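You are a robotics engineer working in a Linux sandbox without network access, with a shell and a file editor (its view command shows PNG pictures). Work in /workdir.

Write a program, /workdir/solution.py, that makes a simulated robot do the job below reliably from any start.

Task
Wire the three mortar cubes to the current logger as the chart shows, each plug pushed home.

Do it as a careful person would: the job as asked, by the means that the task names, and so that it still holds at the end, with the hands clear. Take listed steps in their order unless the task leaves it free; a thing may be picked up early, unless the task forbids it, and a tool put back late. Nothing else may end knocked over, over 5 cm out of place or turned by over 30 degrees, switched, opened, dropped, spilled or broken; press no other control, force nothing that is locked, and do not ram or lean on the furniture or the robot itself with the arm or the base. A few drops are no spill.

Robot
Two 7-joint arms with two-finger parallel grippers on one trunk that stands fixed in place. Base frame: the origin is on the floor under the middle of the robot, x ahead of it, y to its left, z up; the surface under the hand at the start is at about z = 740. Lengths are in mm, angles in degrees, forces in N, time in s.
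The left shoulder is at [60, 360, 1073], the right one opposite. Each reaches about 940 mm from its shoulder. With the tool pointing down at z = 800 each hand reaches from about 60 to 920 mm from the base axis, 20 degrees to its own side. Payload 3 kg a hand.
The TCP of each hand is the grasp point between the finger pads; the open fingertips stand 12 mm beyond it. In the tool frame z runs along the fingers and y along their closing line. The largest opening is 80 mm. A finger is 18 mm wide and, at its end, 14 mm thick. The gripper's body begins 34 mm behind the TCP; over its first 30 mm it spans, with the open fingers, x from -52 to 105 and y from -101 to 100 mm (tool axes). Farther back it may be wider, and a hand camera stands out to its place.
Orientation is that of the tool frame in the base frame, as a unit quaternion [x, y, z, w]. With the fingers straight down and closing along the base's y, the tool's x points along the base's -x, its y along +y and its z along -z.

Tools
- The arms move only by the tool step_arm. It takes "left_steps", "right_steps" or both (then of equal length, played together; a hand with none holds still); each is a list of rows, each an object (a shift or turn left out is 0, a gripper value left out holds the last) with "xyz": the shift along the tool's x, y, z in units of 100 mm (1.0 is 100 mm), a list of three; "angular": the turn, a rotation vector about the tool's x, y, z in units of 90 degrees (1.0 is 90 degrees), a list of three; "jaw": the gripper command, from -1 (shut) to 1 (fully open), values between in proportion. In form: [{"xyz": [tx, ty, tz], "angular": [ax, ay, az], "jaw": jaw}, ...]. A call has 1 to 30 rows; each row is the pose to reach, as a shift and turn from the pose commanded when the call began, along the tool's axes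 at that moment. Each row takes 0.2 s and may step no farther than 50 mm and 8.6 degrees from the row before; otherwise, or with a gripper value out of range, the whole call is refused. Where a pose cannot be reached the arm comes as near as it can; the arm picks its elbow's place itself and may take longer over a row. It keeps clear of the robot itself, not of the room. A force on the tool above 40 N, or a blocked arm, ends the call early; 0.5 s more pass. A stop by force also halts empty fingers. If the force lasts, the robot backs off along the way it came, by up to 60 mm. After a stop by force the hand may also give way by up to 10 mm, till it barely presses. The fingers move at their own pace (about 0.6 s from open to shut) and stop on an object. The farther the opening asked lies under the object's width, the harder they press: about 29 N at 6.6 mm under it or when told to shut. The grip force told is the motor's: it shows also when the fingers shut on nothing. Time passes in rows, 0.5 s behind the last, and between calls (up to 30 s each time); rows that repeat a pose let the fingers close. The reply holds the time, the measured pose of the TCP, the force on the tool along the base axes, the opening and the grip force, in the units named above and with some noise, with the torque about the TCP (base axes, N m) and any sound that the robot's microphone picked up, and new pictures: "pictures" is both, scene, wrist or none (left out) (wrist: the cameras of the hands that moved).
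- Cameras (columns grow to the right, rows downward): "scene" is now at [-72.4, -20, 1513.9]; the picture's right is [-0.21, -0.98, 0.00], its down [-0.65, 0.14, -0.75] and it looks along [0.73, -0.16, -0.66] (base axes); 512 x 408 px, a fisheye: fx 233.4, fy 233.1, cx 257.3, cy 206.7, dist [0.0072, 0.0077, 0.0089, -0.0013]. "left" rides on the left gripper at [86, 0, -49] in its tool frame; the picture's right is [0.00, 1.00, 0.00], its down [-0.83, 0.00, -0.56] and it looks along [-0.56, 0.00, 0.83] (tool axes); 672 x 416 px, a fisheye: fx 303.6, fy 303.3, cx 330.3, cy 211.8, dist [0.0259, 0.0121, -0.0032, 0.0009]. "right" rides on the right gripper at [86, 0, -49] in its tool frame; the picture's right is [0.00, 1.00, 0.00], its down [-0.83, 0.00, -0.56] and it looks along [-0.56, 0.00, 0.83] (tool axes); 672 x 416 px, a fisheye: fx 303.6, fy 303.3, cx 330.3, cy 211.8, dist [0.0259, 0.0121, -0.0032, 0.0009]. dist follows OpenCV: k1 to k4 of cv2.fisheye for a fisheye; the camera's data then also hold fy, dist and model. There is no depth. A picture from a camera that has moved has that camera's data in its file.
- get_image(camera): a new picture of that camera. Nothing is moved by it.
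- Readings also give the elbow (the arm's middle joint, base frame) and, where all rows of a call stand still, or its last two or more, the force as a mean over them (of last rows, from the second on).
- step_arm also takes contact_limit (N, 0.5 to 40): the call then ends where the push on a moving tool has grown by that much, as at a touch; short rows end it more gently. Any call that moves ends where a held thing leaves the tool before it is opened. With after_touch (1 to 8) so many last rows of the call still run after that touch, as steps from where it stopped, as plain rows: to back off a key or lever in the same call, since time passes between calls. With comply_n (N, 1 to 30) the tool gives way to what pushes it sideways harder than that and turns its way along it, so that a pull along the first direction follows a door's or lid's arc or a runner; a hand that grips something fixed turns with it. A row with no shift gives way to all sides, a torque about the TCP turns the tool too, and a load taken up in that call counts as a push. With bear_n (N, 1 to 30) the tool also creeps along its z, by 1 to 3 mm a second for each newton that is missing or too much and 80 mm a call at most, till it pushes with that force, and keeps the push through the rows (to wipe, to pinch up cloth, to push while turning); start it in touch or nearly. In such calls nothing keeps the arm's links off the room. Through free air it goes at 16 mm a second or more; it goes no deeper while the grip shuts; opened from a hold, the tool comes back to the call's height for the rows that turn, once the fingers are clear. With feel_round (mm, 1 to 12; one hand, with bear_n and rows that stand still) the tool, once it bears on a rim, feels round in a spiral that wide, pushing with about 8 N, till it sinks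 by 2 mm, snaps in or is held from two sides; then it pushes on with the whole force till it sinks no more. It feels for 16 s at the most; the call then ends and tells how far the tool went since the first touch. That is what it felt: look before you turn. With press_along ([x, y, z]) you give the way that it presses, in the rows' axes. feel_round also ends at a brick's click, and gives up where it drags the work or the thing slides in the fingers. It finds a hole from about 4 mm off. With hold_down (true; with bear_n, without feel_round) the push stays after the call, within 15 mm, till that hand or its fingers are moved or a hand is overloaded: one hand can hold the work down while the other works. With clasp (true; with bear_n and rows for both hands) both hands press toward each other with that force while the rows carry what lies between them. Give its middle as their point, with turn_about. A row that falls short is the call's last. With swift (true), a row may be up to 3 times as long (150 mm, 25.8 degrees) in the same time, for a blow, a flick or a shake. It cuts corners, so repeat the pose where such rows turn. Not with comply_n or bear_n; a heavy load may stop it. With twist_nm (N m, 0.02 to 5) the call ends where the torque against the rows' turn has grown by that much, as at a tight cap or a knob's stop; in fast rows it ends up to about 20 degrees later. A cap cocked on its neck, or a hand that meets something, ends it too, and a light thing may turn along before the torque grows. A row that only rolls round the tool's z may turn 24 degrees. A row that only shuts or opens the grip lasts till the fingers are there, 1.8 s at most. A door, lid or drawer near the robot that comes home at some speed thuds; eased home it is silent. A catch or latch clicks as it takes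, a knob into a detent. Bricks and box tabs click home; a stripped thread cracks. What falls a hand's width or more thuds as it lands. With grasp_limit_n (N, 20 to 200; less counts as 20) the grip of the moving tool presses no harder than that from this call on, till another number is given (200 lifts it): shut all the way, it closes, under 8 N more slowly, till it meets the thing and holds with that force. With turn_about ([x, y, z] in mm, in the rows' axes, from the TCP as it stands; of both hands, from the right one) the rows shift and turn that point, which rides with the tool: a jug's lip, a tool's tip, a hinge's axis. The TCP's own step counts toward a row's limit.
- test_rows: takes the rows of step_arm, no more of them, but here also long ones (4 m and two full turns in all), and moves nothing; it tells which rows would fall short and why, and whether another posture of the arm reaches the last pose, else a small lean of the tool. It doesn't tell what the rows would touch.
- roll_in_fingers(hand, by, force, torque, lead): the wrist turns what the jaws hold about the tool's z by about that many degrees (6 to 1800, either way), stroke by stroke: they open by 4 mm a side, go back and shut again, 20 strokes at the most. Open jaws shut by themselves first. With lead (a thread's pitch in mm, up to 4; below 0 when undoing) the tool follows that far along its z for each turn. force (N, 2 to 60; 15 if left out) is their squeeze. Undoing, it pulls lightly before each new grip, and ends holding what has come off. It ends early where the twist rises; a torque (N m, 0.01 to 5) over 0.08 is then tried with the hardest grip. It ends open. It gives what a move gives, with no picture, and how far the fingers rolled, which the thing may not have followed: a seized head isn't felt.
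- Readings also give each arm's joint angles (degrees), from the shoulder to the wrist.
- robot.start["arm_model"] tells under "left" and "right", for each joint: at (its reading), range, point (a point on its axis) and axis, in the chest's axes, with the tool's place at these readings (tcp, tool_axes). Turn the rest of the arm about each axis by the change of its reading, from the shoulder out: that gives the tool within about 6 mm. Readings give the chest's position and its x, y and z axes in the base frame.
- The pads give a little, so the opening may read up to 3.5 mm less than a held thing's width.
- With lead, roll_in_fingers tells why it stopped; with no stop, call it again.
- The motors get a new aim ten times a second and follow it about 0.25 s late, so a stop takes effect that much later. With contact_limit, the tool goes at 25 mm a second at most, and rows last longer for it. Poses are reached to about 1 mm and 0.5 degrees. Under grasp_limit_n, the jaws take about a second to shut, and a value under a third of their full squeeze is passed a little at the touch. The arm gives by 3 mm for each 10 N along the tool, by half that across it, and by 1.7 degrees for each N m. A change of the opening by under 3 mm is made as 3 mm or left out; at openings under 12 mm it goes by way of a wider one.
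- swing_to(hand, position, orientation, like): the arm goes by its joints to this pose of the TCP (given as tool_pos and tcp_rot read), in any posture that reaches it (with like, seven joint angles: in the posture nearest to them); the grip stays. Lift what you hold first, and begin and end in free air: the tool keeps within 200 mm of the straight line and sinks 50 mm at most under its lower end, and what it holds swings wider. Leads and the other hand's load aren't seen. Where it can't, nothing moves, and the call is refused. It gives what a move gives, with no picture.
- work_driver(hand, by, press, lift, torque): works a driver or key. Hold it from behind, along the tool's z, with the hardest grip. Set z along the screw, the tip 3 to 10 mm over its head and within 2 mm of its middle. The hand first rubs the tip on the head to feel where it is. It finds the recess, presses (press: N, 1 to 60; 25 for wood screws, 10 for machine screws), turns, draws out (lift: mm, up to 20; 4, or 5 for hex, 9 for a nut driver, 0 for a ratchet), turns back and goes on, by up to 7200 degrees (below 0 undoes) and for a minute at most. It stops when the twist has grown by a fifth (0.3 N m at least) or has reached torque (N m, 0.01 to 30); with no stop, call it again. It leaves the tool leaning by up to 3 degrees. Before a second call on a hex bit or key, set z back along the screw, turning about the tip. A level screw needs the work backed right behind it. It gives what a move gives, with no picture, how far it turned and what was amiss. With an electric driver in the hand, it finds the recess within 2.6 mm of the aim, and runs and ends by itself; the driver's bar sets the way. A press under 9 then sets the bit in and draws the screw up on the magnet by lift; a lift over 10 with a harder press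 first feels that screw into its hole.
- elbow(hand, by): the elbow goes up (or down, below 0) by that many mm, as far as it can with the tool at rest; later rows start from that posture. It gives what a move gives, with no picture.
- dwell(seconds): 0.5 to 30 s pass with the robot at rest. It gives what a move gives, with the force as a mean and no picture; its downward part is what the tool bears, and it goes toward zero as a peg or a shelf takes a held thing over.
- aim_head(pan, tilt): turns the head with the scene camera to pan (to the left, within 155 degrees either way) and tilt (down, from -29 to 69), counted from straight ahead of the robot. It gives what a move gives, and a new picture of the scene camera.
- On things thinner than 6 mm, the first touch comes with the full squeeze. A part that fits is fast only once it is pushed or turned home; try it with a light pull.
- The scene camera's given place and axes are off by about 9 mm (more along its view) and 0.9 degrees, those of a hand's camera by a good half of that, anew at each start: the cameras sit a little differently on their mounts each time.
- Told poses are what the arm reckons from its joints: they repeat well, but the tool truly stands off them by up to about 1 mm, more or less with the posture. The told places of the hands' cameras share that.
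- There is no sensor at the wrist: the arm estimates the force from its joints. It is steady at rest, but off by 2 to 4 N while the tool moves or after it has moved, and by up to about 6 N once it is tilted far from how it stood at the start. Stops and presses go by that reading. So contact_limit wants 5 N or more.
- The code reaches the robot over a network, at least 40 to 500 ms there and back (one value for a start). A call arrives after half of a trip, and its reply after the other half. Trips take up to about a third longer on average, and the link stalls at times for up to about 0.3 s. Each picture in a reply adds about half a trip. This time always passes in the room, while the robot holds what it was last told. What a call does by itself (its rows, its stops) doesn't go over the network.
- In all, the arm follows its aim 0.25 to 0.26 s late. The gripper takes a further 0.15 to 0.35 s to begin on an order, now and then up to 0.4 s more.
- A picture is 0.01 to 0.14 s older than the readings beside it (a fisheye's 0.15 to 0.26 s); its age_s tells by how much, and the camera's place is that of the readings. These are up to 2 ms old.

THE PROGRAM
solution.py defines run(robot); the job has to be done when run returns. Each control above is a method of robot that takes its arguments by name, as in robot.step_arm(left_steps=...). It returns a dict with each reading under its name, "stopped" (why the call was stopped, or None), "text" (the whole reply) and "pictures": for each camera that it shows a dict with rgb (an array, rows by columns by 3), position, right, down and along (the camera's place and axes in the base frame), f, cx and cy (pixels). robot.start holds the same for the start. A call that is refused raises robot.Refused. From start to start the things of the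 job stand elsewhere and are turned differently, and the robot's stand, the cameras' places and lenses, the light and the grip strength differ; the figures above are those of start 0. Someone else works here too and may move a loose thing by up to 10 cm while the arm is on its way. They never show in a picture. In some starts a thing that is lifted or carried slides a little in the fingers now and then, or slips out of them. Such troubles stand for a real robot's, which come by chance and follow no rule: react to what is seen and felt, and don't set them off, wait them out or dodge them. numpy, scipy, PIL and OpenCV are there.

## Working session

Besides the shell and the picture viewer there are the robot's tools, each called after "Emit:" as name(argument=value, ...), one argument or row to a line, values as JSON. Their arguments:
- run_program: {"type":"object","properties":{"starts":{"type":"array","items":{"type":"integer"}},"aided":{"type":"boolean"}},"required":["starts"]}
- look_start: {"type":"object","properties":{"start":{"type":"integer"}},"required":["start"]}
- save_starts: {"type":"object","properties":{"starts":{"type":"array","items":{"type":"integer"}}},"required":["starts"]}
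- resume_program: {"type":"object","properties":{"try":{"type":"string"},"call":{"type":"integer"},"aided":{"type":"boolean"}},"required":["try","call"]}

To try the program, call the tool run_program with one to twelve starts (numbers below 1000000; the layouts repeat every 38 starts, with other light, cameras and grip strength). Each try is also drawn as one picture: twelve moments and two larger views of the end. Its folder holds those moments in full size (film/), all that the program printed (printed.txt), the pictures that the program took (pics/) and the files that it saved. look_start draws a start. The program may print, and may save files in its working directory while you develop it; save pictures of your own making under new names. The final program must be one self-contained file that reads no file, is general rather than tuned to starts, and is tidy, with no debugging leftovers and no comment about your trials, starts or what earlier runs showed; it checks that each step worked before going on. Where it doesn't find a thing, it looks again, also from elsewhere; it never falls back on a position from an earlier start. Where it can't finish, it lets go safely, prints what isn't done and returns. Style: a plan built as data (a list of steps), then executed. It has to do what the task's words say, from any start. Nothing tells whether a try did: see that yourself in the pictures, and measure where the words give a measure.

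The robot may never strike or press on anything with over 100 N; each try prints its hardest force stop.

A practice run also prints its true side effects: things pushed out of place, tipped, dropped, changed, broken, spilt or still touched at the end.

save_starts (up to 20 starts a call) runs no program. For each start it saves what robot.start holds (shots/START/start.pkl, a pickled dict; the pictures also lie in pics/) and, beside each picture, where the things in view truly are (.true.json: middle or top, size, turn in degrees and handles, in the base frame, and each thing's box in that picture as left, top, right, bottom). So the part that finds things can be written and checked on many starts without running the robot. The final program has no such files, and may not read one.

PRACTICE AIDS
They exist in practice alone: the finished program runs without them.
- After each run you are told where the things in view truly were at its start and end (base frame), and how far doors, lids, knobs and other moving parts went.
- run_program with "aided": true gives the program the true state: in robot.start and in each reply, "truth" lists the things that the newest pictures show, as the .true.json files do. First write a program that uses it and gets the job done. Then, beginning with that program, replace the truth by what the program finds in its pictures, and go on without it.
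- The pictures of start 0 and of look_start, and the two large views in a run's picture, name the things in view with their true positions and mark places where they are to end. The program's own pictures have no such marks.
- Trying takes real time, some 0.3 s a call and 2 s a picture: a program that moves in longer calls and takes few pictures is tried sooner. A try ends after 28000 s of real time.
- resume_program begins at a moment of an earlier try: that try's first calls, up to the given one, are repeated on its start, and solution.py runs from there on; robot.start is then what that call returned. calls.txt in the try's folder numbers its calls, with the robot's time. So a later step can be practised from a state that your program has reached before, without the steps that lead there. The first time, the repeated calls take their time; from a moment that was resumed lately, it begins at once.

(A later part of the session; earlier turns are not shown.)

```bash
cd /workdir && sed -n 1,360p src/g_job.py
```

```text
# ---------------------------------------------------------------- the bench

TRAVEL_Z = 905.0                # fingertips pass over everything at this height of the TCP
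VIEW_Z = 1000.0
HALF_WIDTH = 410.0              # how far to either side of the logger a hand stays over the table
OPEN = 80.0
AJAR = 22.0                     # an opening that lets go of a plug and spares its neighbours


class Bench:
    """What is known of the things and the leads, and how the hands get about to look at them."""

    def __init__(self, robot):
        self.rig = Rig(robot)
        self.things, self.cubes, self.logger = [], [], None
        self.leads, self.ends, self.links = [], [], []
        self.plans, self.edge, self.scanned = [], None, False
        self.fronts = []            # views of the things' faces
        self.ghosts = []            # what looked like a plug from afar, but not from near
        self.checked = []           # the things whose plugs were seen to be in since a lead was last moved

    # ---- getting about

    def parked(self, hand):
        return np.array([390.0, 400.0 * SIDE[hand], 1060.0])

    def rise(self):
        """Lifts the hands that are down among the things."""
        low = [hand for hand in HANDS if self.rig.aim[hand][0][2] < TRAVEL_Z - 10]
        if low:
            self.rig.go({hand: [((*self.rig.aim[hand][0][:2], TRAVEL_Z), None)] for hand in low})

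    def swing(self, hand, position, angles):
        """Takes a hand to a place high over the bench."""
        here = self.rig.aim[hand][0]
        if here[2] < VIEW_Z - 50:
            self.rig.move(hand, (*here[:2], VIEW_Z - 40))
        self.rig.swing(hand, position, angles)

    def park(self, hand):
        if np.linalg.norm(self.rig.aim[hand][0] - self.parked(hand)) > 20:
            self.swing(hand, self.parked(hand), (0, 0, 0))

    def visit(self, hand, position, angles, opening=OPEN, look=True):
        """Brings one hand to a pose in free air, with the other out of its way, and looks from there."""
        rig = self.rig
        self.rise()
        self.park(HANDS[hand == "left"])
        angles = (rig.wrist_yaw(hand, position, angles[0]), *angles[1:])
        if np.linalg.norm(rig.aim[hand][0] - self.parked(hand)) < 20 or abs(rig.state[hand + "_joint angles"][2]) > 25:
            self.swing(hand, rig.within_reach(hand, np.array([*position[:2], VIEW_Z - 30]), angles), angles)
        low = position[2] < TRAVEL_Z
        reply = rig.move(hand, (*position[:2], max(position[2], TRAVEL_Z)), angles, opening=opening, look=look and not low)
        if low:
            reply = rig.lower(hand, position, look=look)
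        return rig.view(hand, reply) if look else None

    def peer(self, hand, position, angles):
        """A view from a pose, or from as near to it as the hand reaches."""
        return self.visit(hand, self.rig.within_reach(hand, np.array(position, float), angles), angles)

    def nearest_hand(self, position):
        return min(HANDS, key=lambda hand: np.linalg.norm(position - self.rig.shoulder[hand]))

    def allowed(self, hand, place):
        """Whether a hand can work there: over the table, and with the other one parked."""
        return (abs(place[1] - self.logger.first_middle[1]) < HALF_WIDTH
                and np.linalg.norm((place - self.parked(HANDS[hand == "left"]))[:2]) > 265)

    def withdraw(self):
        self.rise()
        for hand in HANDS:
            self.park(hand)

    # ---- finding the sockets

    def others(self, thing):
        return [other for other in self.things if other is not thing]

    def survey(self):
        """Finds the things by their sockets, and from the same pictures how the hands' cameras sit."""
        rig, views = self.rig, []
        for hand in HANDS:
            self.swing(hand, np.array([480.0, 160.0 * SIDE[hand], 980.0]), (0, 25, 0))
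        for x in (480.0, 600.0, 400.0):
            views += rig.look({hand: ((x, 160 * SIDE[hand], 980), (0, 25, 0)) for hand in HANDS})
            if len(pair_groups(views)) >= 4:
                break
        else:
            raise Setback("the sockets were not found")
        places = np.array([group[0]["places"].mean(0) for group in pair_groups(views)])
        front = np.array([np.median(places[:, 0]), (places[:, 1].min() + places[:, 1].max()) / 2 - 60, TABLE_Z])
        stations = [((120, 40, 150, 0, 0, 0), (120, -260, 150, 0, 0, 0)),
                    ((140, 290, 150, 0, 0, 0), (120, -40, 150, 0, 0, 0)),
                    ((160, 300, 145, -35, 15, 0), (140, -150, 145, 35, 15, 0)),
                    ((140, 180, 150, 35, 0, 0), (140, -180, 150, -35, 0, 0)),
                    ((170, 200, 160, 0, 20, -20), (160, -160, 160, 0, 20, 20))]
        for aside in (0.0, 50.0, -50.0):
            for station in stations:
                views += rig.look({hand: (front + (-back, left + aside, up), angles)
                                   for hand, (back, left, up, *angles) in zip(HANDS, station)})
            groups = [group for group in pair_groups(views) if len(group) > 1]
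            if len(groups) >= 6:
                groups = sorted(sorted(groups, key=len)[-6:], key=lambda group: -group[0]["places"][0, 1])
                tracks = [[pair["rings"][k] for pair in group] for group in groups for k in (0, 1)]
                places, rig.mount = adjust(tracks, np.concatenate([group[0]["places"] for group in groups]), rig.mount, 1e3)
                low = places[:, 2] < (places[:, 2].min() + places[:, 2].max()) / 2
                if low.sum() == 6:
                    places[:, 2] = heights = TABLE_Z + np.where(low, *SOCKET_HEIGHTS)
                    places, rig.mount = adjust(tracks, places, rig.mount, 0.3)
                    places[:, 2] = heights
                    self.logger = Thing(places[low])
                    self.cubes = [Thing(pair) for pair in places[~low].reshape(3, 2, 3)]
                    self.things, self.fronts = [self.logger] + self.cubes, views
                    note("things", [(thing.middle, round(thing.yaw, 1)) for thing in self.things])
                    return
        raise Setback("not all sockets were found")

    def refind(self, thing):
        """Looks where a thing stands now, from other places too; gives the views."""
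        wanted, views, plugs, before = thing.free(), [], [], thing.middle
        middle = np.mean([thing.socket(i) for i in wanted], 0) if wanted else thing.middle
        for number, (back, left) in enumerate(((95, 0), (140, 50), (140, -50), (210, 0))):
            views.append(self.peer(self.nearest_hand(middle), (middle[0] - back, middle[1] + left, TRAVEL_Z + 10), (0, 5, 0)))
            plugs += seated_plugs(views[-1], thing) if any(thing.plugged) else []
            seen = thing.locate(views, self.others(thing), 135.0, plugs if thing.is_logger else ())
            if (len(seen) >= (4 if number < 2 else 3) if thing.is_logger else
                    len(seen) == 2 or thing.square_up(views[-1], self.others(thing), min(seen, default=None))):
                thing.backed &= bool(thing.middle[0] > before[0] - 3)
                note(" refound", thing.name, thing.middle, round(thing.yaw, 1), "moved", thing.middle - before, "looks", number + 1, seen)
                return views
        raise Setback(f"{thing.name} was not found again")

    def read_chart(self):
        """Reads the chart, the cubes' letters and the channels' numbers, and so which cube goes to which sockets."""
        logger, chart = self.logger, None
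        x, y, _ = logger.middle
        for hand, back, left in (("left", 40, 20), ("right", 40, -40), ("left", 110, 90), ("right", 110, -110)):
            chart = chart or chart_links(self.peer(hand, (x - back, y + left, 1020), (0, 45, 0)), np.array([x + 200, y, 880]))
            letters = spell([names_above(self.fronts, cube, 0.0, 50.0) for cube in self.cubes], LETTERS)
            digits = spell([names_above(self.fronts, logger, left, 80.0) for left in logger.offsets.reshape(3, 2).mean(1)], DIGITS)
            if chart and letters and digits:
                break
            if not (letters and digits):
                self.fronts = [self.peer(self.nearest_hand(thing.middle), thing.point(-back - 60, left / 2, 110), (0, 10, 0))
                               for thing in self.things]
        else:
            raise Setback("the names could not be read" if chart else "the chart could not be read")
        logger.channels = digits
        for cube, letter in zip(self.cubes, letters):
            cube.name = "cube " + letter
            self.links.append((cube, digits.index(chart[letter])))
        note("links", [(cube.name, digits[pair]) for cube, pair in self.links])

    def ends_in(self, thing):
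        return [end for end in self.ends if end["socket"] and end["socket"][0] is thing]

    def wired(self):
        return all(end["home"] for end in self.ends)

    def check_plugs(self, thing):
        """Looks whether the plugs in a thing are still home; one that has come out is loose again."""
        views = self.refind(thing)
        for end in self.ends_in(thing):
            index = end["socket"][1]
            fits, (x, y, _) = [plug_at(view, thing, index) for view in views], thing.socket(index)
            for back, left in ((-10, 0), (20, 60), (20, -60)):
                if max(fits)[0] < 0.45:
                    views.append(self.peer(self.nearest_hand(thing.middle), (x - back, y + left, TRAVEL_Z + 20), (0, -10, 0)))
                    fits.append(plug_at(views[-1], thing, index))
            score, out = max(fits)
            note("  check", thing.name, index, np.array([out]), round(score, 2), len(fits), "home", end["home"], "call", len(LOG))
            if score > 0.25:
                end.update(out=out, home=end["home"] and out < 4.0)
            elif thing.ring_shows(views, index):
                thing.plugged[index], self.scanned = False, False
                end.update(socket=None, home=False, snapped=False, stirred=True)
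        self.checked.append(thing)

    # ---- finding the leads

    def flatten(self, view, low, high, cell=1.0):
        return Plan(view, low, high, [hull for thing in self.things for hull in thing.hulls()], cell)

    def table_views(self):
        """Plans of the table's two halves as the hands see them from above; then more, from other places."""
        rig, (x, y, _), angles, plans = self.rig, self.logger.middle, (0, -18, 0), []
        self.rise()
        for back, left in ((120, 0), (80, 70), (80, -70), (190, 0)):
            places = {hand: rig.within_reach(hand, np.array([x - back, y + left + 160 * SIDE[hand], VIEW_Z]), angles) for hand in HANDS}
            for hand in [] if plans else sorted(HANDS, key=lambda hand: rig.aim[hand][0][2]):
                self.swing(hand, places[hand], angles)
            views = rig.look({hand: (places[hand], angles) for hand in HANDS}, opening=OPEN)
            audit_call()
            plans += [self.flatten(view, (x - 390, view.position[1] - 330), (x + 40, view.position[1] + 330)) for view in views]
            self.plans = plans[:2]
            yield plans

    def sighted(self, plans):
        plugs = [dict(plug, score=plug["score"] - 0.0003 * np.linalg.norm((plug["place"] - plan.view.position)[:2]))
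                 for plan in plans for plug in find_plugs(plan)]
        return distinct([plug for plug in plugs if sum(overlap(plug, ghost) for ghost in self.ghosts) <= (plug["score"] > 0.75)])

    def find_leads(self):
        """Finds the twelve plugs and which of them belong together."""
        for plans in self.table_views():
            plugs = self.sighted(plans)
            sets = [[plug for plug in plugs if plug["colour"] == colour][:6] for colour in COLOURS]
            if all(len(some) == 6 and some[-1]["score"] > 0.4 for some in sets):
                break
        else:
            raise Setback("not all plugs were found")
        self.scanned = True
        self.edge = max(plan.front_edge() for plan in self.plans)
        note("edge", self.edge)
        for some in sets:
            self.leads += min(pairings(some), key=lambda pairs: sum(unlike(a, b) for a, b in pairs))
        for lead in self.leads:
            for end, partner in (lead, lead[::-1]):
                end.update(partner=partner, socket=None, home=False, snapped=False, out=0.0, misses=0,
                           seen=True, seen_at=end["place"], stirred=False, sent=None, tries=[])
                self.ends.append(end)
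        audit(self)

    def scan(self, wanted):
        """Looks where the loose plugs lie now; looks from other places too if the wanted one does not show."""
        if self.scanned and wanted["seen"]:
            return
        loose = [end for end in self.ends if end["socket"] is None]
        for plans in self.table_views():
            found = follow(loose, self.sighted(plans))
            if any(end is wanted and plug for end, plug in zip(loose, found)):
                break
        for end, plug in zip(loose, found):
            end["seen"] = plug is not None
            if plug:
                tries = end["tries"] if apart(end, plug) < 15 else []
                end.update(plug, seen_at=plug["place"], stirred=False, sent=None, tries=tries)
        self.scanned = True
        audit(self)
        for thing in self.things:
            if thing.gap(wanted["place"]) < 110 and thing.free() and not thing.shows([plan.view for plan in plans]):
                note(" not shown", thing.name)
                self.refind(thing)

    def inspect(self, hand, end):
        """Looks straight down on a plug from near; gives the plan and the plug's cable."""
        place = end["place"]
        view = self.peer(hand, (place[0] + 72, place[1], TRAVEL_Z), (0, -14, 0))
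        plan = self.flatten(view, place[:2] - (300, 300), place[:2] + (140, 300), 0.7)
        plug = refine_plug(plan, end["colour"], place, end["yaw"])
        if plug["score"] < 0.4:
            nearby = find_plugs(self.flatten(view, place[:2] - 60, place[:2] + 60, 0.7))
            plug = max([plug] + [p for p in nearby if p["colour"] == end["colour"] and apart(p, end) < 22], key=lambda p: p["score"])
        note(" inspect", round(plug["score"], 2), "off", plug["place"] - place, round(wrap(plug["yaw"] - end["yaw"]), 1))
        if plug["score"] < 0.3:
            self.ghosts.append({"place": place, "yaw": end["yaw"]})
            end["stirred"] = end["partner"]["stirred"] = True
            raise Setback("a plug was not where it had been seen")
        end.update(plug)
        return plan, own_cable(plan, self.cables_for(plan, end), end, 420.0)

    def cables_for(self, plan, end):
        """The cables in a plan that can belong to a lead."""
        strangers = [other for other in self.ends if other["colour"] == end["colour"] and other is not end["partner"]]
        return free_cables(plan, end["colour"], [other["socket"] for other in strangers if other["socket"]])

    def seek(self, end):
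        """Finds a plug that does not show by the cable from the lead's other end; gives the plan and that cable."""
        partner, x = end["partner"], self.logger.middle[0]
        sought = [spot for kind, spot in end["tries"] if kind == "seek"]
        y = (partner["place"][1] + end["seen_at"][1]) / 2 + (0, 90, -90)[len(sought) % 3]
        position = np.array([x - 140, y, VIEW_Z + 60])
        view = self.peer(self.nearest_hand(position), position, (0, -18, 0))
        plan = self.flatten(view, (x - 420, view.position[1] - 480), (x + 40, view.position[1] + 480))
        taken = [other["place"] for other in self.ends
                 if other["seen"] and not other["socket"] and other["colour"] == end["colour"] and other is not partner]
        starts = seated_start(plan, *partner["socket"]) if partner["socket"] else loose_starts(plan, partner, taken)
        guesses = [end["seen_at"]] + ([end["sent"]["place"]] if end["sent"] else [])
        plug, path = far_end(plan, self.cables_for(plan, end), end["colour"], starts, guesses, taken + sought[-2:])
        note(" sought", plug["place"], round(plug["yaw"]), round(plug["score"], 2), "call", len(LOG))
        end.update(plug)
        end["tries"].append(("seek", plug["place"]))
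        return plan, path


# ---------------------------------------------------------------- the job

TILTS = (10.0, 16.0, 22.0)      # with which a plug is taken and plugged in; more tilt reaches farther
EFFORT = {"plug": 0.0, "rake": 0.8, "move": 0.9, "cable": 1.2}      # of the ways to get at a plug
FEELING, SLIDING, LATCHING = 12.0, 22.0, 29.0       # pushes on a plug


class Job(Bench):
    """The handling of the leads."""

    def __init__(self, robot):
        super().__init__(robot)
        self.held = None

    def recover(self):
        """After a setback: lays down what is held, opens the fingers whatever they may hold, and lifts the hands."""
        self.scanned = False
        try:
            if self.held:
                self.lay_down(HANDS)
        finally:
            self.held = None
            for hand in HANDS:
                if self.rig.width(hand) < AJAR - 8:
                    self.let_go(hand)
        self.rise()

    # ---- taking plugs and laying them down

    def send(self, end, place, yaw):
        """Notes where a plug is being taken."""
        end["sent"], end["partner"]["stirred"], self.scanned = {"place": np.array(place), "yaw": yaw}, True, False
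        self.checked.clear()

    def hover(self, hand, grip, look=False):
        return self.visit(hand, grip.position + 60 * UP, grip.angles, grip.opening, look)

    def set_down(self, hand, position):
        """Lowers the fingers till they touch; gives how far above the position that was."""
        self.scanned = False
        self.rig.move(hand, position + 12 * UP, step=18.0, contact_limit=9)
        self.rig.move(hand, position - 4 * UP, step=2.0, contact_limit=5)
        return self.rig.position(hand)[2] - position[2]

    def let_go(self, hand, opening=AJAR):
        self.held = None
        self.rig.shift(hand, 0.8 * UP)
        self.rig.jaws(hand, opening)
        self.rig.shift(hand, 50 * UP, step=15)

    def hold(self, hand, end, grip):
        self.held = {"hand": hand, "end": end, "grip": grip, "turn": 0.0 if grip.length else wrap(end["yaw"] - grip.angles[0])}
        self.send(end, end["place"], end["yaw"])

    def bring(self, position, angles=None):
        """Carries what is held; where its cable is caught, puts it back where it was taken."""
        rig, hand, end, grip = self.rig, self.held["hand"], self.held["end"], self.held["grip"]
        if not rig.haul(hand, position, angles):
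            self.send(end, end["place"], end["yaw"])
            end["tries"] += [(kind, grip.spot) for kind in (["cable"] if grip.length else ["plug", "move"] * 2)]
            back = (rig.wrist_yaw(hand, grip.position, grip.angles[0]), *grip.angles[1:])
            if rig.haul(hand, (*grip.position[:2], rig.aim[hand][0][2]), back, limit=9.0):
                self.set_down(hand, grip.position + 4 * UP)
            self.let_go(hand, 36.0)
            raise Setback("a cable was caught")

    def take(self, hand, end, grip, plan):
        """Takes a plug by its body; gives the place of the pin's tip in the tool frame."""
        rig, axis, aside = self.rig, heading(end["yaw"]), heading(end["yaw"] + 90)
        near = self.flatten(self.hover(hand, grip, look=True), end["place"][:2] - 70, end["place"][:2] + 70, 0.5)
        again = refine_plug(near, end["colour"], end["place"], end["yaw"])
        note(" hover", round(again["score"], 2), (again["place"] - end["place"]) @ tool_axes(end["yaw"]), round(wrap(again["yaw"] - end["yaw"]), 1))
```

```bash
cd /workdir && sed -n 360,700p src/g_job.py
```

```text
        note(" hover", round(again["score"], 2), (again["place"] - end["place"]) @ tool_axes(end["yaw"]), round(wrap(again["yaw"] - end["yaw"]), 1))
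        if again["score"] < 0.0:
            end["stirred"] = end["partner"]["stirred"] = True
            raise Setback("a plug was not where it had been seen")
        position = grip.position + np.clip((again["place"] - end["place"]) @ aside, -5, 5) * (again["score"] > 0.5) * aside
        above = self.set_down(hand, position)
        table = above if abs(above) < 2.2 else 0.5
        if above < 6.0:
            rig.move(hand, position + max(table + grip.rise, above + 0.3) * UP, step=4)
            rig.jaws(hand, 0.0)
        note(" touch", round(above, 1), "rise", grip.rise, "opening", grip.opening, "width", rig.width(hand))
        if not 9.0 < rig.width(hand) < 11.7:
            end["stirred"] = True
            end["tries"] += [("plug", grip.spot), ("move", grip.spot)]
            self.let_go(hand, grip.opening)
            raise Setback("a plug could not be taken")
        self.hold(hand, end, grip)
        tip = end["place"] + (BODY_LENGTH / 2 + PIN_LENGTH) * axis + table * UP
        tip = (tip - rig.position(hand)) @ tool_axes(*grip.angles) * (1, 0, 1)
        covered = litter(plan, clutter_about(plan, end)[0], end["place"], end["yaw"], (0, 40), (5, 11)).min() > 2
        if covered and room(self.things, rig.aim[hand][0] - 36 * axis, grip.angles, 11.0) > 4:
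            note(" backing out")
            self.bring(rig.aim[hand][0] + 5 * UP - 36 * axis)
        return tip

    def awkward(self, hand, grip):
        """What it costs a hand to turn as a grip needs."""
        yaw = self.rig.wrist_yaw(hand, grip.position, grip.angles[0])
        return abs(yaw) / 900 + self.rig.strain(hand, grip.position, yaw) / 100

    def resting_place(self, hands):
        """A bare spot on which the held plug can be laid, and from which one of these hands can take it."""
        rig, hand, end = self.rig, self.held["hand"], self.held["end"]
        ahead, (yaw_now, tilt, _) = self.held["grip"].length, rig.angles(hand)
        here = rig.position(hand) + ahead * heading(yaw_now)
        best, least = (self.held["grip"], end["place"], end["yaw"]), math.inf
        spots = itertools.product(np.arange(self.edge + 65, self.logger.middle[0] - 90, 20.0),
                                  self.logger.middle[1] + np.arange(-340, 341, 20.0), (-60, -30, 0, 30, 60))
        for x, y, turn in spots:
            place, yaw = np.array([x, y, PLUG_Z]), yaw_now + turn
            cost = np.linalg.norm((place - here)[:2]) / 100 + abs(turn) / 90
            if cost < least and np.linalg.norm(place - end["partner"]["place"]) < 480:
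                mine = Grip(place - ahead * heading(yaw), yaw, tilt, AJAR)
                next_one = Grip(place, yaw + self.held["turn"], TILTS[0], AJAR)
                cost += abs(rig.wrist_yaw(hand, place, yaw) - yaw) + rig.strain(hand, place, yaw) / 10
                cost += max(self.edge + 30 - (place - max(ahead + 30, 100) * heading(next_one.angles[0]))[0], 0) / 20
                takers = [other for other in hands if next_one.spare_reach(rig, other) > 15 and self.allowed(other, place)]
                if cost < least and takers and mine.spare_reach(rig, hand) > 0 and self.allowed(hand, mine.spot):
                    cost += min(self.awkward(other, next_one) for other in takers)
                    cost += 40 * (1 - bare_share(self.plans, place, next_one.angles[0]))
                    if cost < least and min(mine.room(self.things), next_one.room(self.things)) > 12:
                        best, least = (mine, place, next_one.angles[0]), cost
        note(" lay down", best[1], round(best[2]), round(least, 2))
        return best

    def trailing_place(self):
        """A spot to which a cable that is pinched far from its plug can be drawn, so that the plug trails into the open."""
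        rig, hand, end, grip = self.rig, self.held["hand"], self.held["end"], self.held["grip"]
        partner = end["partner"]
        slack = CABLE_LENGTH - grip.length if partner["socket"] else math.inf
        best, least = (grip, end["place"], end["yaw"]), math.inf
        for x, y in itertools.product(np.arange(self.edge + 20, self.logger.middle[0] - 90, 20.0),
                                      self.logger.middle[1] + np.arange(-400, 401, 20.0)):
            mine = Grip((x, y, PLUG_Z), *grip.angles[:2], AJAR)
            way = end["place"] - mine.spot
            drawn = max(np.linalg.norm(way) - 0.9 * grip.length, 0.0)
            next_one = Grip(end["place"] - drawn * unit(way), yaw_of(way), TILTS[0], AJAR)
            cost = abs(110 - drawn) / 30 + np.linalg.norm(mine.spot - grip.spot) / 200
            if (cost < least and np.linalg.norm(mine.spot - partner["place"]) < slack and self.allowed(hand, mine.spot)
                    and mine.spare_reach(rig, hand) > 0 and mine.room(self.things) > 12):
                cost += 10 * (1 - bare_share(self.plans, next_one.spot, yaw_of(way))) + max(15 - next_one.room(self.things), 0) / 10
                if cost < least:
                    best, least = (mine, next_one.spot, yaw_of(way)), cost
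        note(" lay trail", best[0].spot, best[1], round(least, 2))
        return best

    def lay_down(self, hands):
        rig, hand = self.rig, self.held["hand"]
        grip, *pose = self.trailing_place() if self.held["grip"].length > 130 else self.resting_place(hands)
        yaw, here = rig.wrist_yaw(hand, grip.position, grip.angles[0]), rig.aim[hand][0]
        self.send(self.held["end"], *pose)
        self.bring((*here[:2], TRAVEL_Z - 20))
        self.bring((*grip.position[:2], TRAVEL_Z - 20), (yaw, *grip.angles[1:]))
        self.set_down(hand, grip.position + 4 * UP)
        self.let_go(hand)

    def rake(self, hand, end, grip):
        """Draws a plug that lies too near the things toward the robot, with shut fingers."""
        rig = self.rig
        for way in np.arange(20.0, 150.0, 8.0):
            after = Grip(end["place"] - (way, 0, 0), end["yaw"], TILTS[0], AJAR)
            if after.room(self.things) > 14:
                break
        self.hover(hand, grip)
        above = self.set_down(hand, grip.position)
        note(" rake", grip.spot, grip.angles[1], "touch", round(above, 1), "way", round(way))
        self.send(end, after.spot, end["yaw"])
        rig.shift(hand, 0.6 * UP)
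        rig.haul(hand, rig.aim[hand][0] - (way + 12, 0, 0), limit=6.0)
        rig.go({hand: [(rig.aim[hand][0] + (6, 0, 2), None), (rig.aim[hand][0] + (6, 0, 50), None)]}, step=15)

    def draw_out(self, hand, end, grip, hands):
        """Pinches a plug's cable, draws the plug out from under what lies on it, and lays it on a bare spot."""
        rig = self.rig
        self.hover(hand, grip)
        above = self.set_down(hand, grip.position)
        rig.shift(hand, 0.3 * UP)
        rig.jaws(hand, 0.0)
        on_cone = grip.length < BODY_LENGTH / 2 + CONE_LENGTH + FINGER_WIDTH / 2 + 2
        note(" draw out", round(grip.length), "touch", round(above, 1), "width", rig.width(hand))
        if not 0.3 < rig.width(hand) < (10.5 if on_cone else 4.5):
            self.let_go(hand, grip.opening)
            raise Setback("a cable could not be pinched")
        self.hold(hand, end, grip)
        self.lay_down(hands)

    # ---- plugging in

    def approach(self, thing, index, tilt, tip, depth):
        """The TCP's position with the pin's tip that deep in a socket."""
        return thing.socket(index) + depth * heading(thing.yaw) - tool_axes(thing.yaw, tilt) @ tip

    def glance(self, position=None, angles=None):
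        """Lowers the held plug and looks; keeps what shows between the fingers."""
        rig, hand = self.rig, self.held["hand"]
        view = rig.view(hand, rig.lower(hand, position, angles, look=True))
        sheet = view.sample(rig.position(hand) + SHEET @ rig.axes(hand).T)[0]
        self.held.setdefault("sheets", []).append(sheet / np.percentile(view.rgb, 75))
        return view

    def line_up(self, thing, index, tilt, tip):
        """Brings the held plug before its socket; sees that this is where it was, and that the plug still sits true."""
        rig, hand, end = self.rig, self.held["hand"], self.held["end"]
        over, was = self.approach(thing, index, tilt, tip, -60.0), thing.socket(index)
        angles, views = (rig.wrist_yaw(hand, over, thing.yaw), tilt, 0), []
        side = math.copysign(30.0, over[1] - end["partner"]["place"][1])
        self.bring((*rig.aim[hand][0][:2], TRAVEL_Z - 20))
        for left in (-side, side):
            self.send(end, over, thing.yaw)
            self.bring((over[0], over[1] + left, TRAVEL_Z), angles)
            views.append(self.glance())
            seen = thing.locate(views, self.others(thing), 14.0)
            if index in seen and len(seen) >= min(len(thing.free()), 2):
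                break
        note(" lined up", seen, thing.socket(index) - was, round(thing.yaw, 1), "w", rig.width(hand), "F", rig.force(hand), "side", left == side)
        if not 8.5 < rig.width(hand) < 12.5:
            raise Setback("a plug slipped from the fingers")
        if not seen:
            self.lay_down(HANDS)
            self.refind(thing)
            raise Setback(f"{thing.name} was not where it had been seen")
        before = self.approach(thing, index, tilt, tip, -30.0)
        self.glance((*before[:2], TRAVEL_Z - 25), (rig.wrist_yaw(hand, before, thing.yaw), tilt, 0))
        eye = (self.glance(before).position - rig.position(hand)) @ rig.axes(hand)
        pitch, raised = held_plug(self.held["sheets"], eye, end["colour"], tip, tilt)
        note(" held", pitch, round(raised, 1), "call", len(LOG))
        pickle.dump((self.held["sheets"], eye, end["colour"], tip, tilt), open(f"held_{len(LOG)}.pkl", "wb"))
        if (abs(pitch) > 12.0 or abs(raised) > 6.5) and end["misses"] < 2:
            end["misses"] += 1
            raise Setback("a plug has turned in the fingers")

    def sinks(self, hand, ahead):
        """How far the held plug follows a small move downward; with its pin in a socket it hardly does."""
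        rig, start = self.rig, self.rig.position(hand)
        relief = 1.5 + 0.4 * max(-rig.force(hand) @ ahead, 0.0)
        rig.move(hand, start - relief * ahead - 4.5 * UP, step=2.5, rest=1)
        sunk = start[2] - rig.position(hand)[2]
        note("  wiggle", rig.position(hand) - start, rig.force(hand))
        rig.shift(hand, 4.5 * UP, step=3)
        return sunk

    def feel_in(self, thing, index, tilt, tip):
        """Feels the held plug into its socket; gives whether its pin is in, and whether it went in cleanly.

        A thing may give way before a pin that has missed, so depth alone does not show that the pin is in."""
        rig, hand, ahead, snaps = self.rig, self.held["hand"], heading(thing.yaw), self.rig.snaps
        rig.move(hand, self.approach(thing, index, tilt, tip, -11.0), step=8, rest=1)
        reply = rig.press(hand, ahead, FEELING, 10, feel_round=min(4 + 1.5 * self.held["end"]["misses"], 9))
        back, aside, down = (rig.position(hand) + rig.axes(hand) @ tip - thing.socket(index)) @ tool_axes(thing.yaw)
        turned = abs(angles_of(rig.axes(hand))[1] - tilt)
        note(" feel", 4, np.array([-back, aside, -down]), round(turned, 1), reply.get("heard"), reply.get(f"the {hand} tool went since the first touch"), rig.force(hand), rig.width(hand), str(reply["stopped"])[30:50], "call", len(LOG))
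        if rig.snaps > snaps:
            return True, True
        sunk = self.sinks(hand, ahead) if back < -4.0 else math.inf
        return sunk < 3.2, sunk < 1.7 and turned < 2.0 and back < -7.0 and max(abs(aside), abs(down)) < 3.0

    def shove(self, hand, end, shoulder, tilt):
        """Shuts the fingers behind a plug in its socket, slides its thing to the rail and pushes the plug home.

        A plug jams under a push that is not straight, so the hand gives way sideways, and a thing that
        has slid far, and has turned by it, is left to be looked at first. Gives how far the hand went."""
        rig, thing = self.rig, end["socket"][0]
        ahead, snaps = heading(thing.yaw), rig.snaps
        for back in (12.0, 19.0):
            rig.lower(hand, shoulder - (back + 0.15 * tilt) * ahead + 6 * UP)
            rig.move(hand, opening=0.0, rest=3)
            if rig.width(hand) < 6.0:
                break
            rig.move(hand, opening=AJAR, rest=3)
        start, angles, width = rig.position(hand), (thing.yaw, tilt, 0), rig.width(hand)
        free = itertools.takewhile(lambda way: room(self.others(thing), start + way * ahead, angles, width) > -3
                                   and rig.spare_reach(hand, start + way * ahead, angles) > -10, range(0, 170, 5))
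        goal = start + max([*free, 20]) * ahead
        thing.backed = bool(rig.move(hand, goal, step=1.6, contact_limit=SLIDING)["stopped"])
        note(" shove width", width, "went", (rig.position(hand) - start) @ tool_axes(thing.yaw) * (-1, 1, -1), "of", round(np.linalg.norm(goal - start)), "snap", rig.snaps > snaps, "backed", thing.backed, "call", len(LOG))
        for _ in range(2):
            if not (end["home"] or rig.snaps > snaps) and thing.backed and (rig.position(hand) - start) @ ahead < 18.0:
                reply = rig.press(hand, ahead, LATCHING, 12, comply_n=1.0)
                note("  latch", (rig.position(hand) - start) @ tool_axes(thing.yaw) * (-1, 1, -1), angles_of(rig.axes(hand)) - angles, rig.force(hand), "snap", rig.snaps > snaps, reply["stopped"])
                end["home"] = end["snapped"]
        if rig.snaps > snaps:
            end["home"] = end["snapped"] = True
        rig.move(hand, opening=AJAR, rest=3)
        return rig.position(hand) - start

    def insert(self, end, thing, index, tilt, tip):
        """Plugs the held plug in, lets go of it and sees where that has left the thing."""
        rig, hand = self.rig, self.held["hand"]
        self.line_up(thing, index, tilt, tip)
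        ahead, snaps, shift = heading(thing.yaw), rig.snaps, np.zeros(3)
        is_in, clean = self.feel_in(thing, index, tilt, tip)
        pin, snapped = rig.position(hand) + rig.axes(hand) @ tip, rig.snaps > snaps
        thing.plugged[index] = True
        end.update(socket=(thing, index), home=snapped, snapped=snapped, out=5.0, misses=end["misses"] + (not clean))
        if not is_in:
            rig.shift(hand, -45.0 * ahead, step=6)
            self.lay_down(HANDS)
            return self.check_plugs(thing)
        self.held = None
        place = thing.point(-50, thing.offsets[index])
        end.update(place=place, seen_at=place, yaw=thing.yaw, sent=None)
        rig.move(hand, opening=AJAR, rest=3)
        if clean and not (snapped and thing.backed):
            shoulder = np.array([*(pin - (PIN_LENGTH + BODY_LENGTH) * ahead)[:2], thing.middle[2]])
            shift = self.shove(hand, end, shoulder, tilt)
        rig.shift(hand, 45 * UP, step=15)
        slid = (pin + shift - thing.socket(index)) @ ahead - PIN_LENGTH - 2.5
        note(" slid", round(slid, 1), "home", end["home"], "clean", clean)
        if slid > 5.0 or abs(shift @ heading(thing.yaw + 90)) > 4.0:
            thing.middle = thing.middle + slid * ahead
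            if end["home"]:
                self.refind(thing)

    def ways(self, thing, index):
        """The hands and tilts with which a socket can be reached, also once its thing has slid to the rail."""
        place = thing.socket(index) + (self.slide(thing) - 12) * heading(thing.yaw)
        return [(hand, tilt) for hand, tilt in itertools.product(HANDS, TILTS)
                if self.rig.spare_reach(hand, place, (thing.yaw, tilt, 0)) > 0]

    def push_home(self, end):
        """Goes back to a plug that is in its socket and shoves it."""
        rig, (thing, index) = self.rig, end["socket"]
        self.check_plugs(thing)
        if not end["socket"]:
            raise Setback("a plug has come out of its socket")
        ways = sorted(self.ways(thing, index), key=lambda way: way[1])
        if not ways:
            raise Setback(f"{thing.name} is out of reach")
        (hand, tilt), ahead = ways[0], heading(thing.yaw)
        shoulder = thing.socket(index) - (BODY_LENGTH + max(end["out"], 0.0 if end["home"] else 4.0)) * ahead
        self.visit(hand, shoulder - 14.0 * ahead + 50 * UP, (thing.yaw, tilt, 0), AJAR, look=False)
        thing.middle = thing.middle + max(self.shove(hand, end, shoulder, tilt) @ ahead - 6.0, 0.0) * ahead
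        self.scanned = False
        rig.shift(hand, 45 * UP, step=15)
        self.refind(thing)

    def push_back(self, thing):
        """Sets a thing back against the rail by the plug in it that stands out farthest."""
        self.push_home(min(self.ends_in(thing), key=lambda end: thing.socket(end["socket"][1])[0]))

    def slide(self, thing):
        """How far a thing can be expected to slide before it meets the rail."""
        lines = [other.middle[0] + (0.0 if other.backed else 10.0) for other in self.things]
        return 0.0 if thing.backed else max(lines) - thing.middle[0]

    def in_the_way(self, thing, index):
        """The things that stand so far out that the hand would meet them at this socket."""
        place = thing.socket(index) + (self.slide(thing) * (not thing.is_logger) - 24) * heading(thing.yaw) + 8 * UP
        return [other for other in self.others(thing)
                if not other.backed and room([other], place, (thing.yaw, TILTS[0], 0), AJAR) < -2]

    def reachable(self, thing, index):
        """Whether all that is in the way of a socket can be pushed back by a plug in it."""
        return all(map(self.ends_in, self.in_the_way(thing, index)))

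    def choose(self, plan, end, path, ways):
        """The hand and the grip that promise to get a plug on with the least trouble."""
        rig = self.rig
        seated = [other["socket"][0].socket(other["socket"][1]) for other in self.ends
                  if other["socket"] and other["colour"] == end["colour"]]
        grips = [grip for grip in cable_grips(plan, end["colour"], path)
                 if all(np.linalg.norm(grip.spot - place) > 135 for place in seated)]
        if end["score"] > 0.3:
            grips += plug_grips(plan, end, TILTS)
            if Grip(end["place"], end["yaw"], TILTS[0], AJAR).room(self.things) < 8:
                grips += rakes(plan, end, path)
        options = []
        for grip, hand in itertools.product(grips, HANDS):
            spare = grip.spare_reach(rig, hand)
            if spare > 0 and self.allowed(hand, grip.spot) and grip.spot[0] > self.edge + 5:
                cost = EFFORT[grip.kind] + grip.trouble + self.awkward(hand, grip) + max(60 - spare, 0) / 600
                cost += sum(0.4 + 0.4 * (np.linalg.norm(spot - grip.spot) < 5) for kind, spot in end["tries"] if kind == grip.kind)
                if grip.kind in ("plug", "move"):
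                    cost += grip.angles[1] / 200 + 0.7 * (grip.kind == "plug" and (hand, grip.angles[1]) not in ways)
                options.append((cost, hand, grip))
        for cost, hand, grip in sorted(options, key=lambda option: option[0]):
            if grip.room(self.things) > (2 if grip.kind == "rake" else 4):
                note(" choice", grip.kind, hand, "cost", round(cost, 2), "trouble", round(grip.trouble, 2), "tilt", grip.angles[1], "yaw", round(rig.wrist_yaw(hand, grip.position, grip.angles[0])), "along", round((grip.spot - end["place"]) @ heading(end["yaw"])))
                end["tries"].append((grip.kind, grip.spot))
                return hand, grip
        raise Setback("a plug lies where it cannot be taken")

    def plug_in(self, end, thing, index):
        """Takes one end of a lead to its socket or, where it cannot be taken as it lies, frees it first."""
        if end["socket"]:
            return self.push_home(end)
        for other in self.in_the_way(thing, index):
            if self.ends_in(other):
                return self.push_home(self.ends_in(other)[0])
        self.scan(end)
        note("plug", end["colour"], [e is end for e in self.ends].index(True), end["place"][:2], round(end["yaw"]), "seen", end["seen"], "->", thing.name, index, "t", self.rig.state["t"], "call", len(LOG))
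        ways = self.ways(thing, index)
        if not ways:
            raise Setback("the socket is out of reach")
        hands = {hand for hand, _ in ways}
        takers = sorted(hands, key=lambda hand: self.awkward(hand, Grip(end["place"], end["yaw"], TILTS[0], AJAR)))
        above = end["place"] + (72, 0, TRAVEL_Z - PLUG_Z)
        lookers = [hand for hand in takers if self.rig.spare_reach(hand, above, (0, -14, 0)) > -30 and self.allowed(hand, above)]
        plan, path = self.inspect((lookers + [self.nearest_hand(end["place"])])[0], end) if end["seen"] else self.seek(end)
        hand, grip = self.choose(plan, end, path, ways)
        if grip.kind == "rake":
            return self.rake(hand, end, grip)
        if grip.kind == "cable":
            return self.draw_out(hand, end, grip, hands)
        tip, tilt = self.take(hand, end, grip, plan), grip.angles[1]
        if grip.kind == "plug" and (hand, tilt) in ways:
            return self.insert(end, thing, index, tilt, tip)
        return self.lay_down(hands)
```

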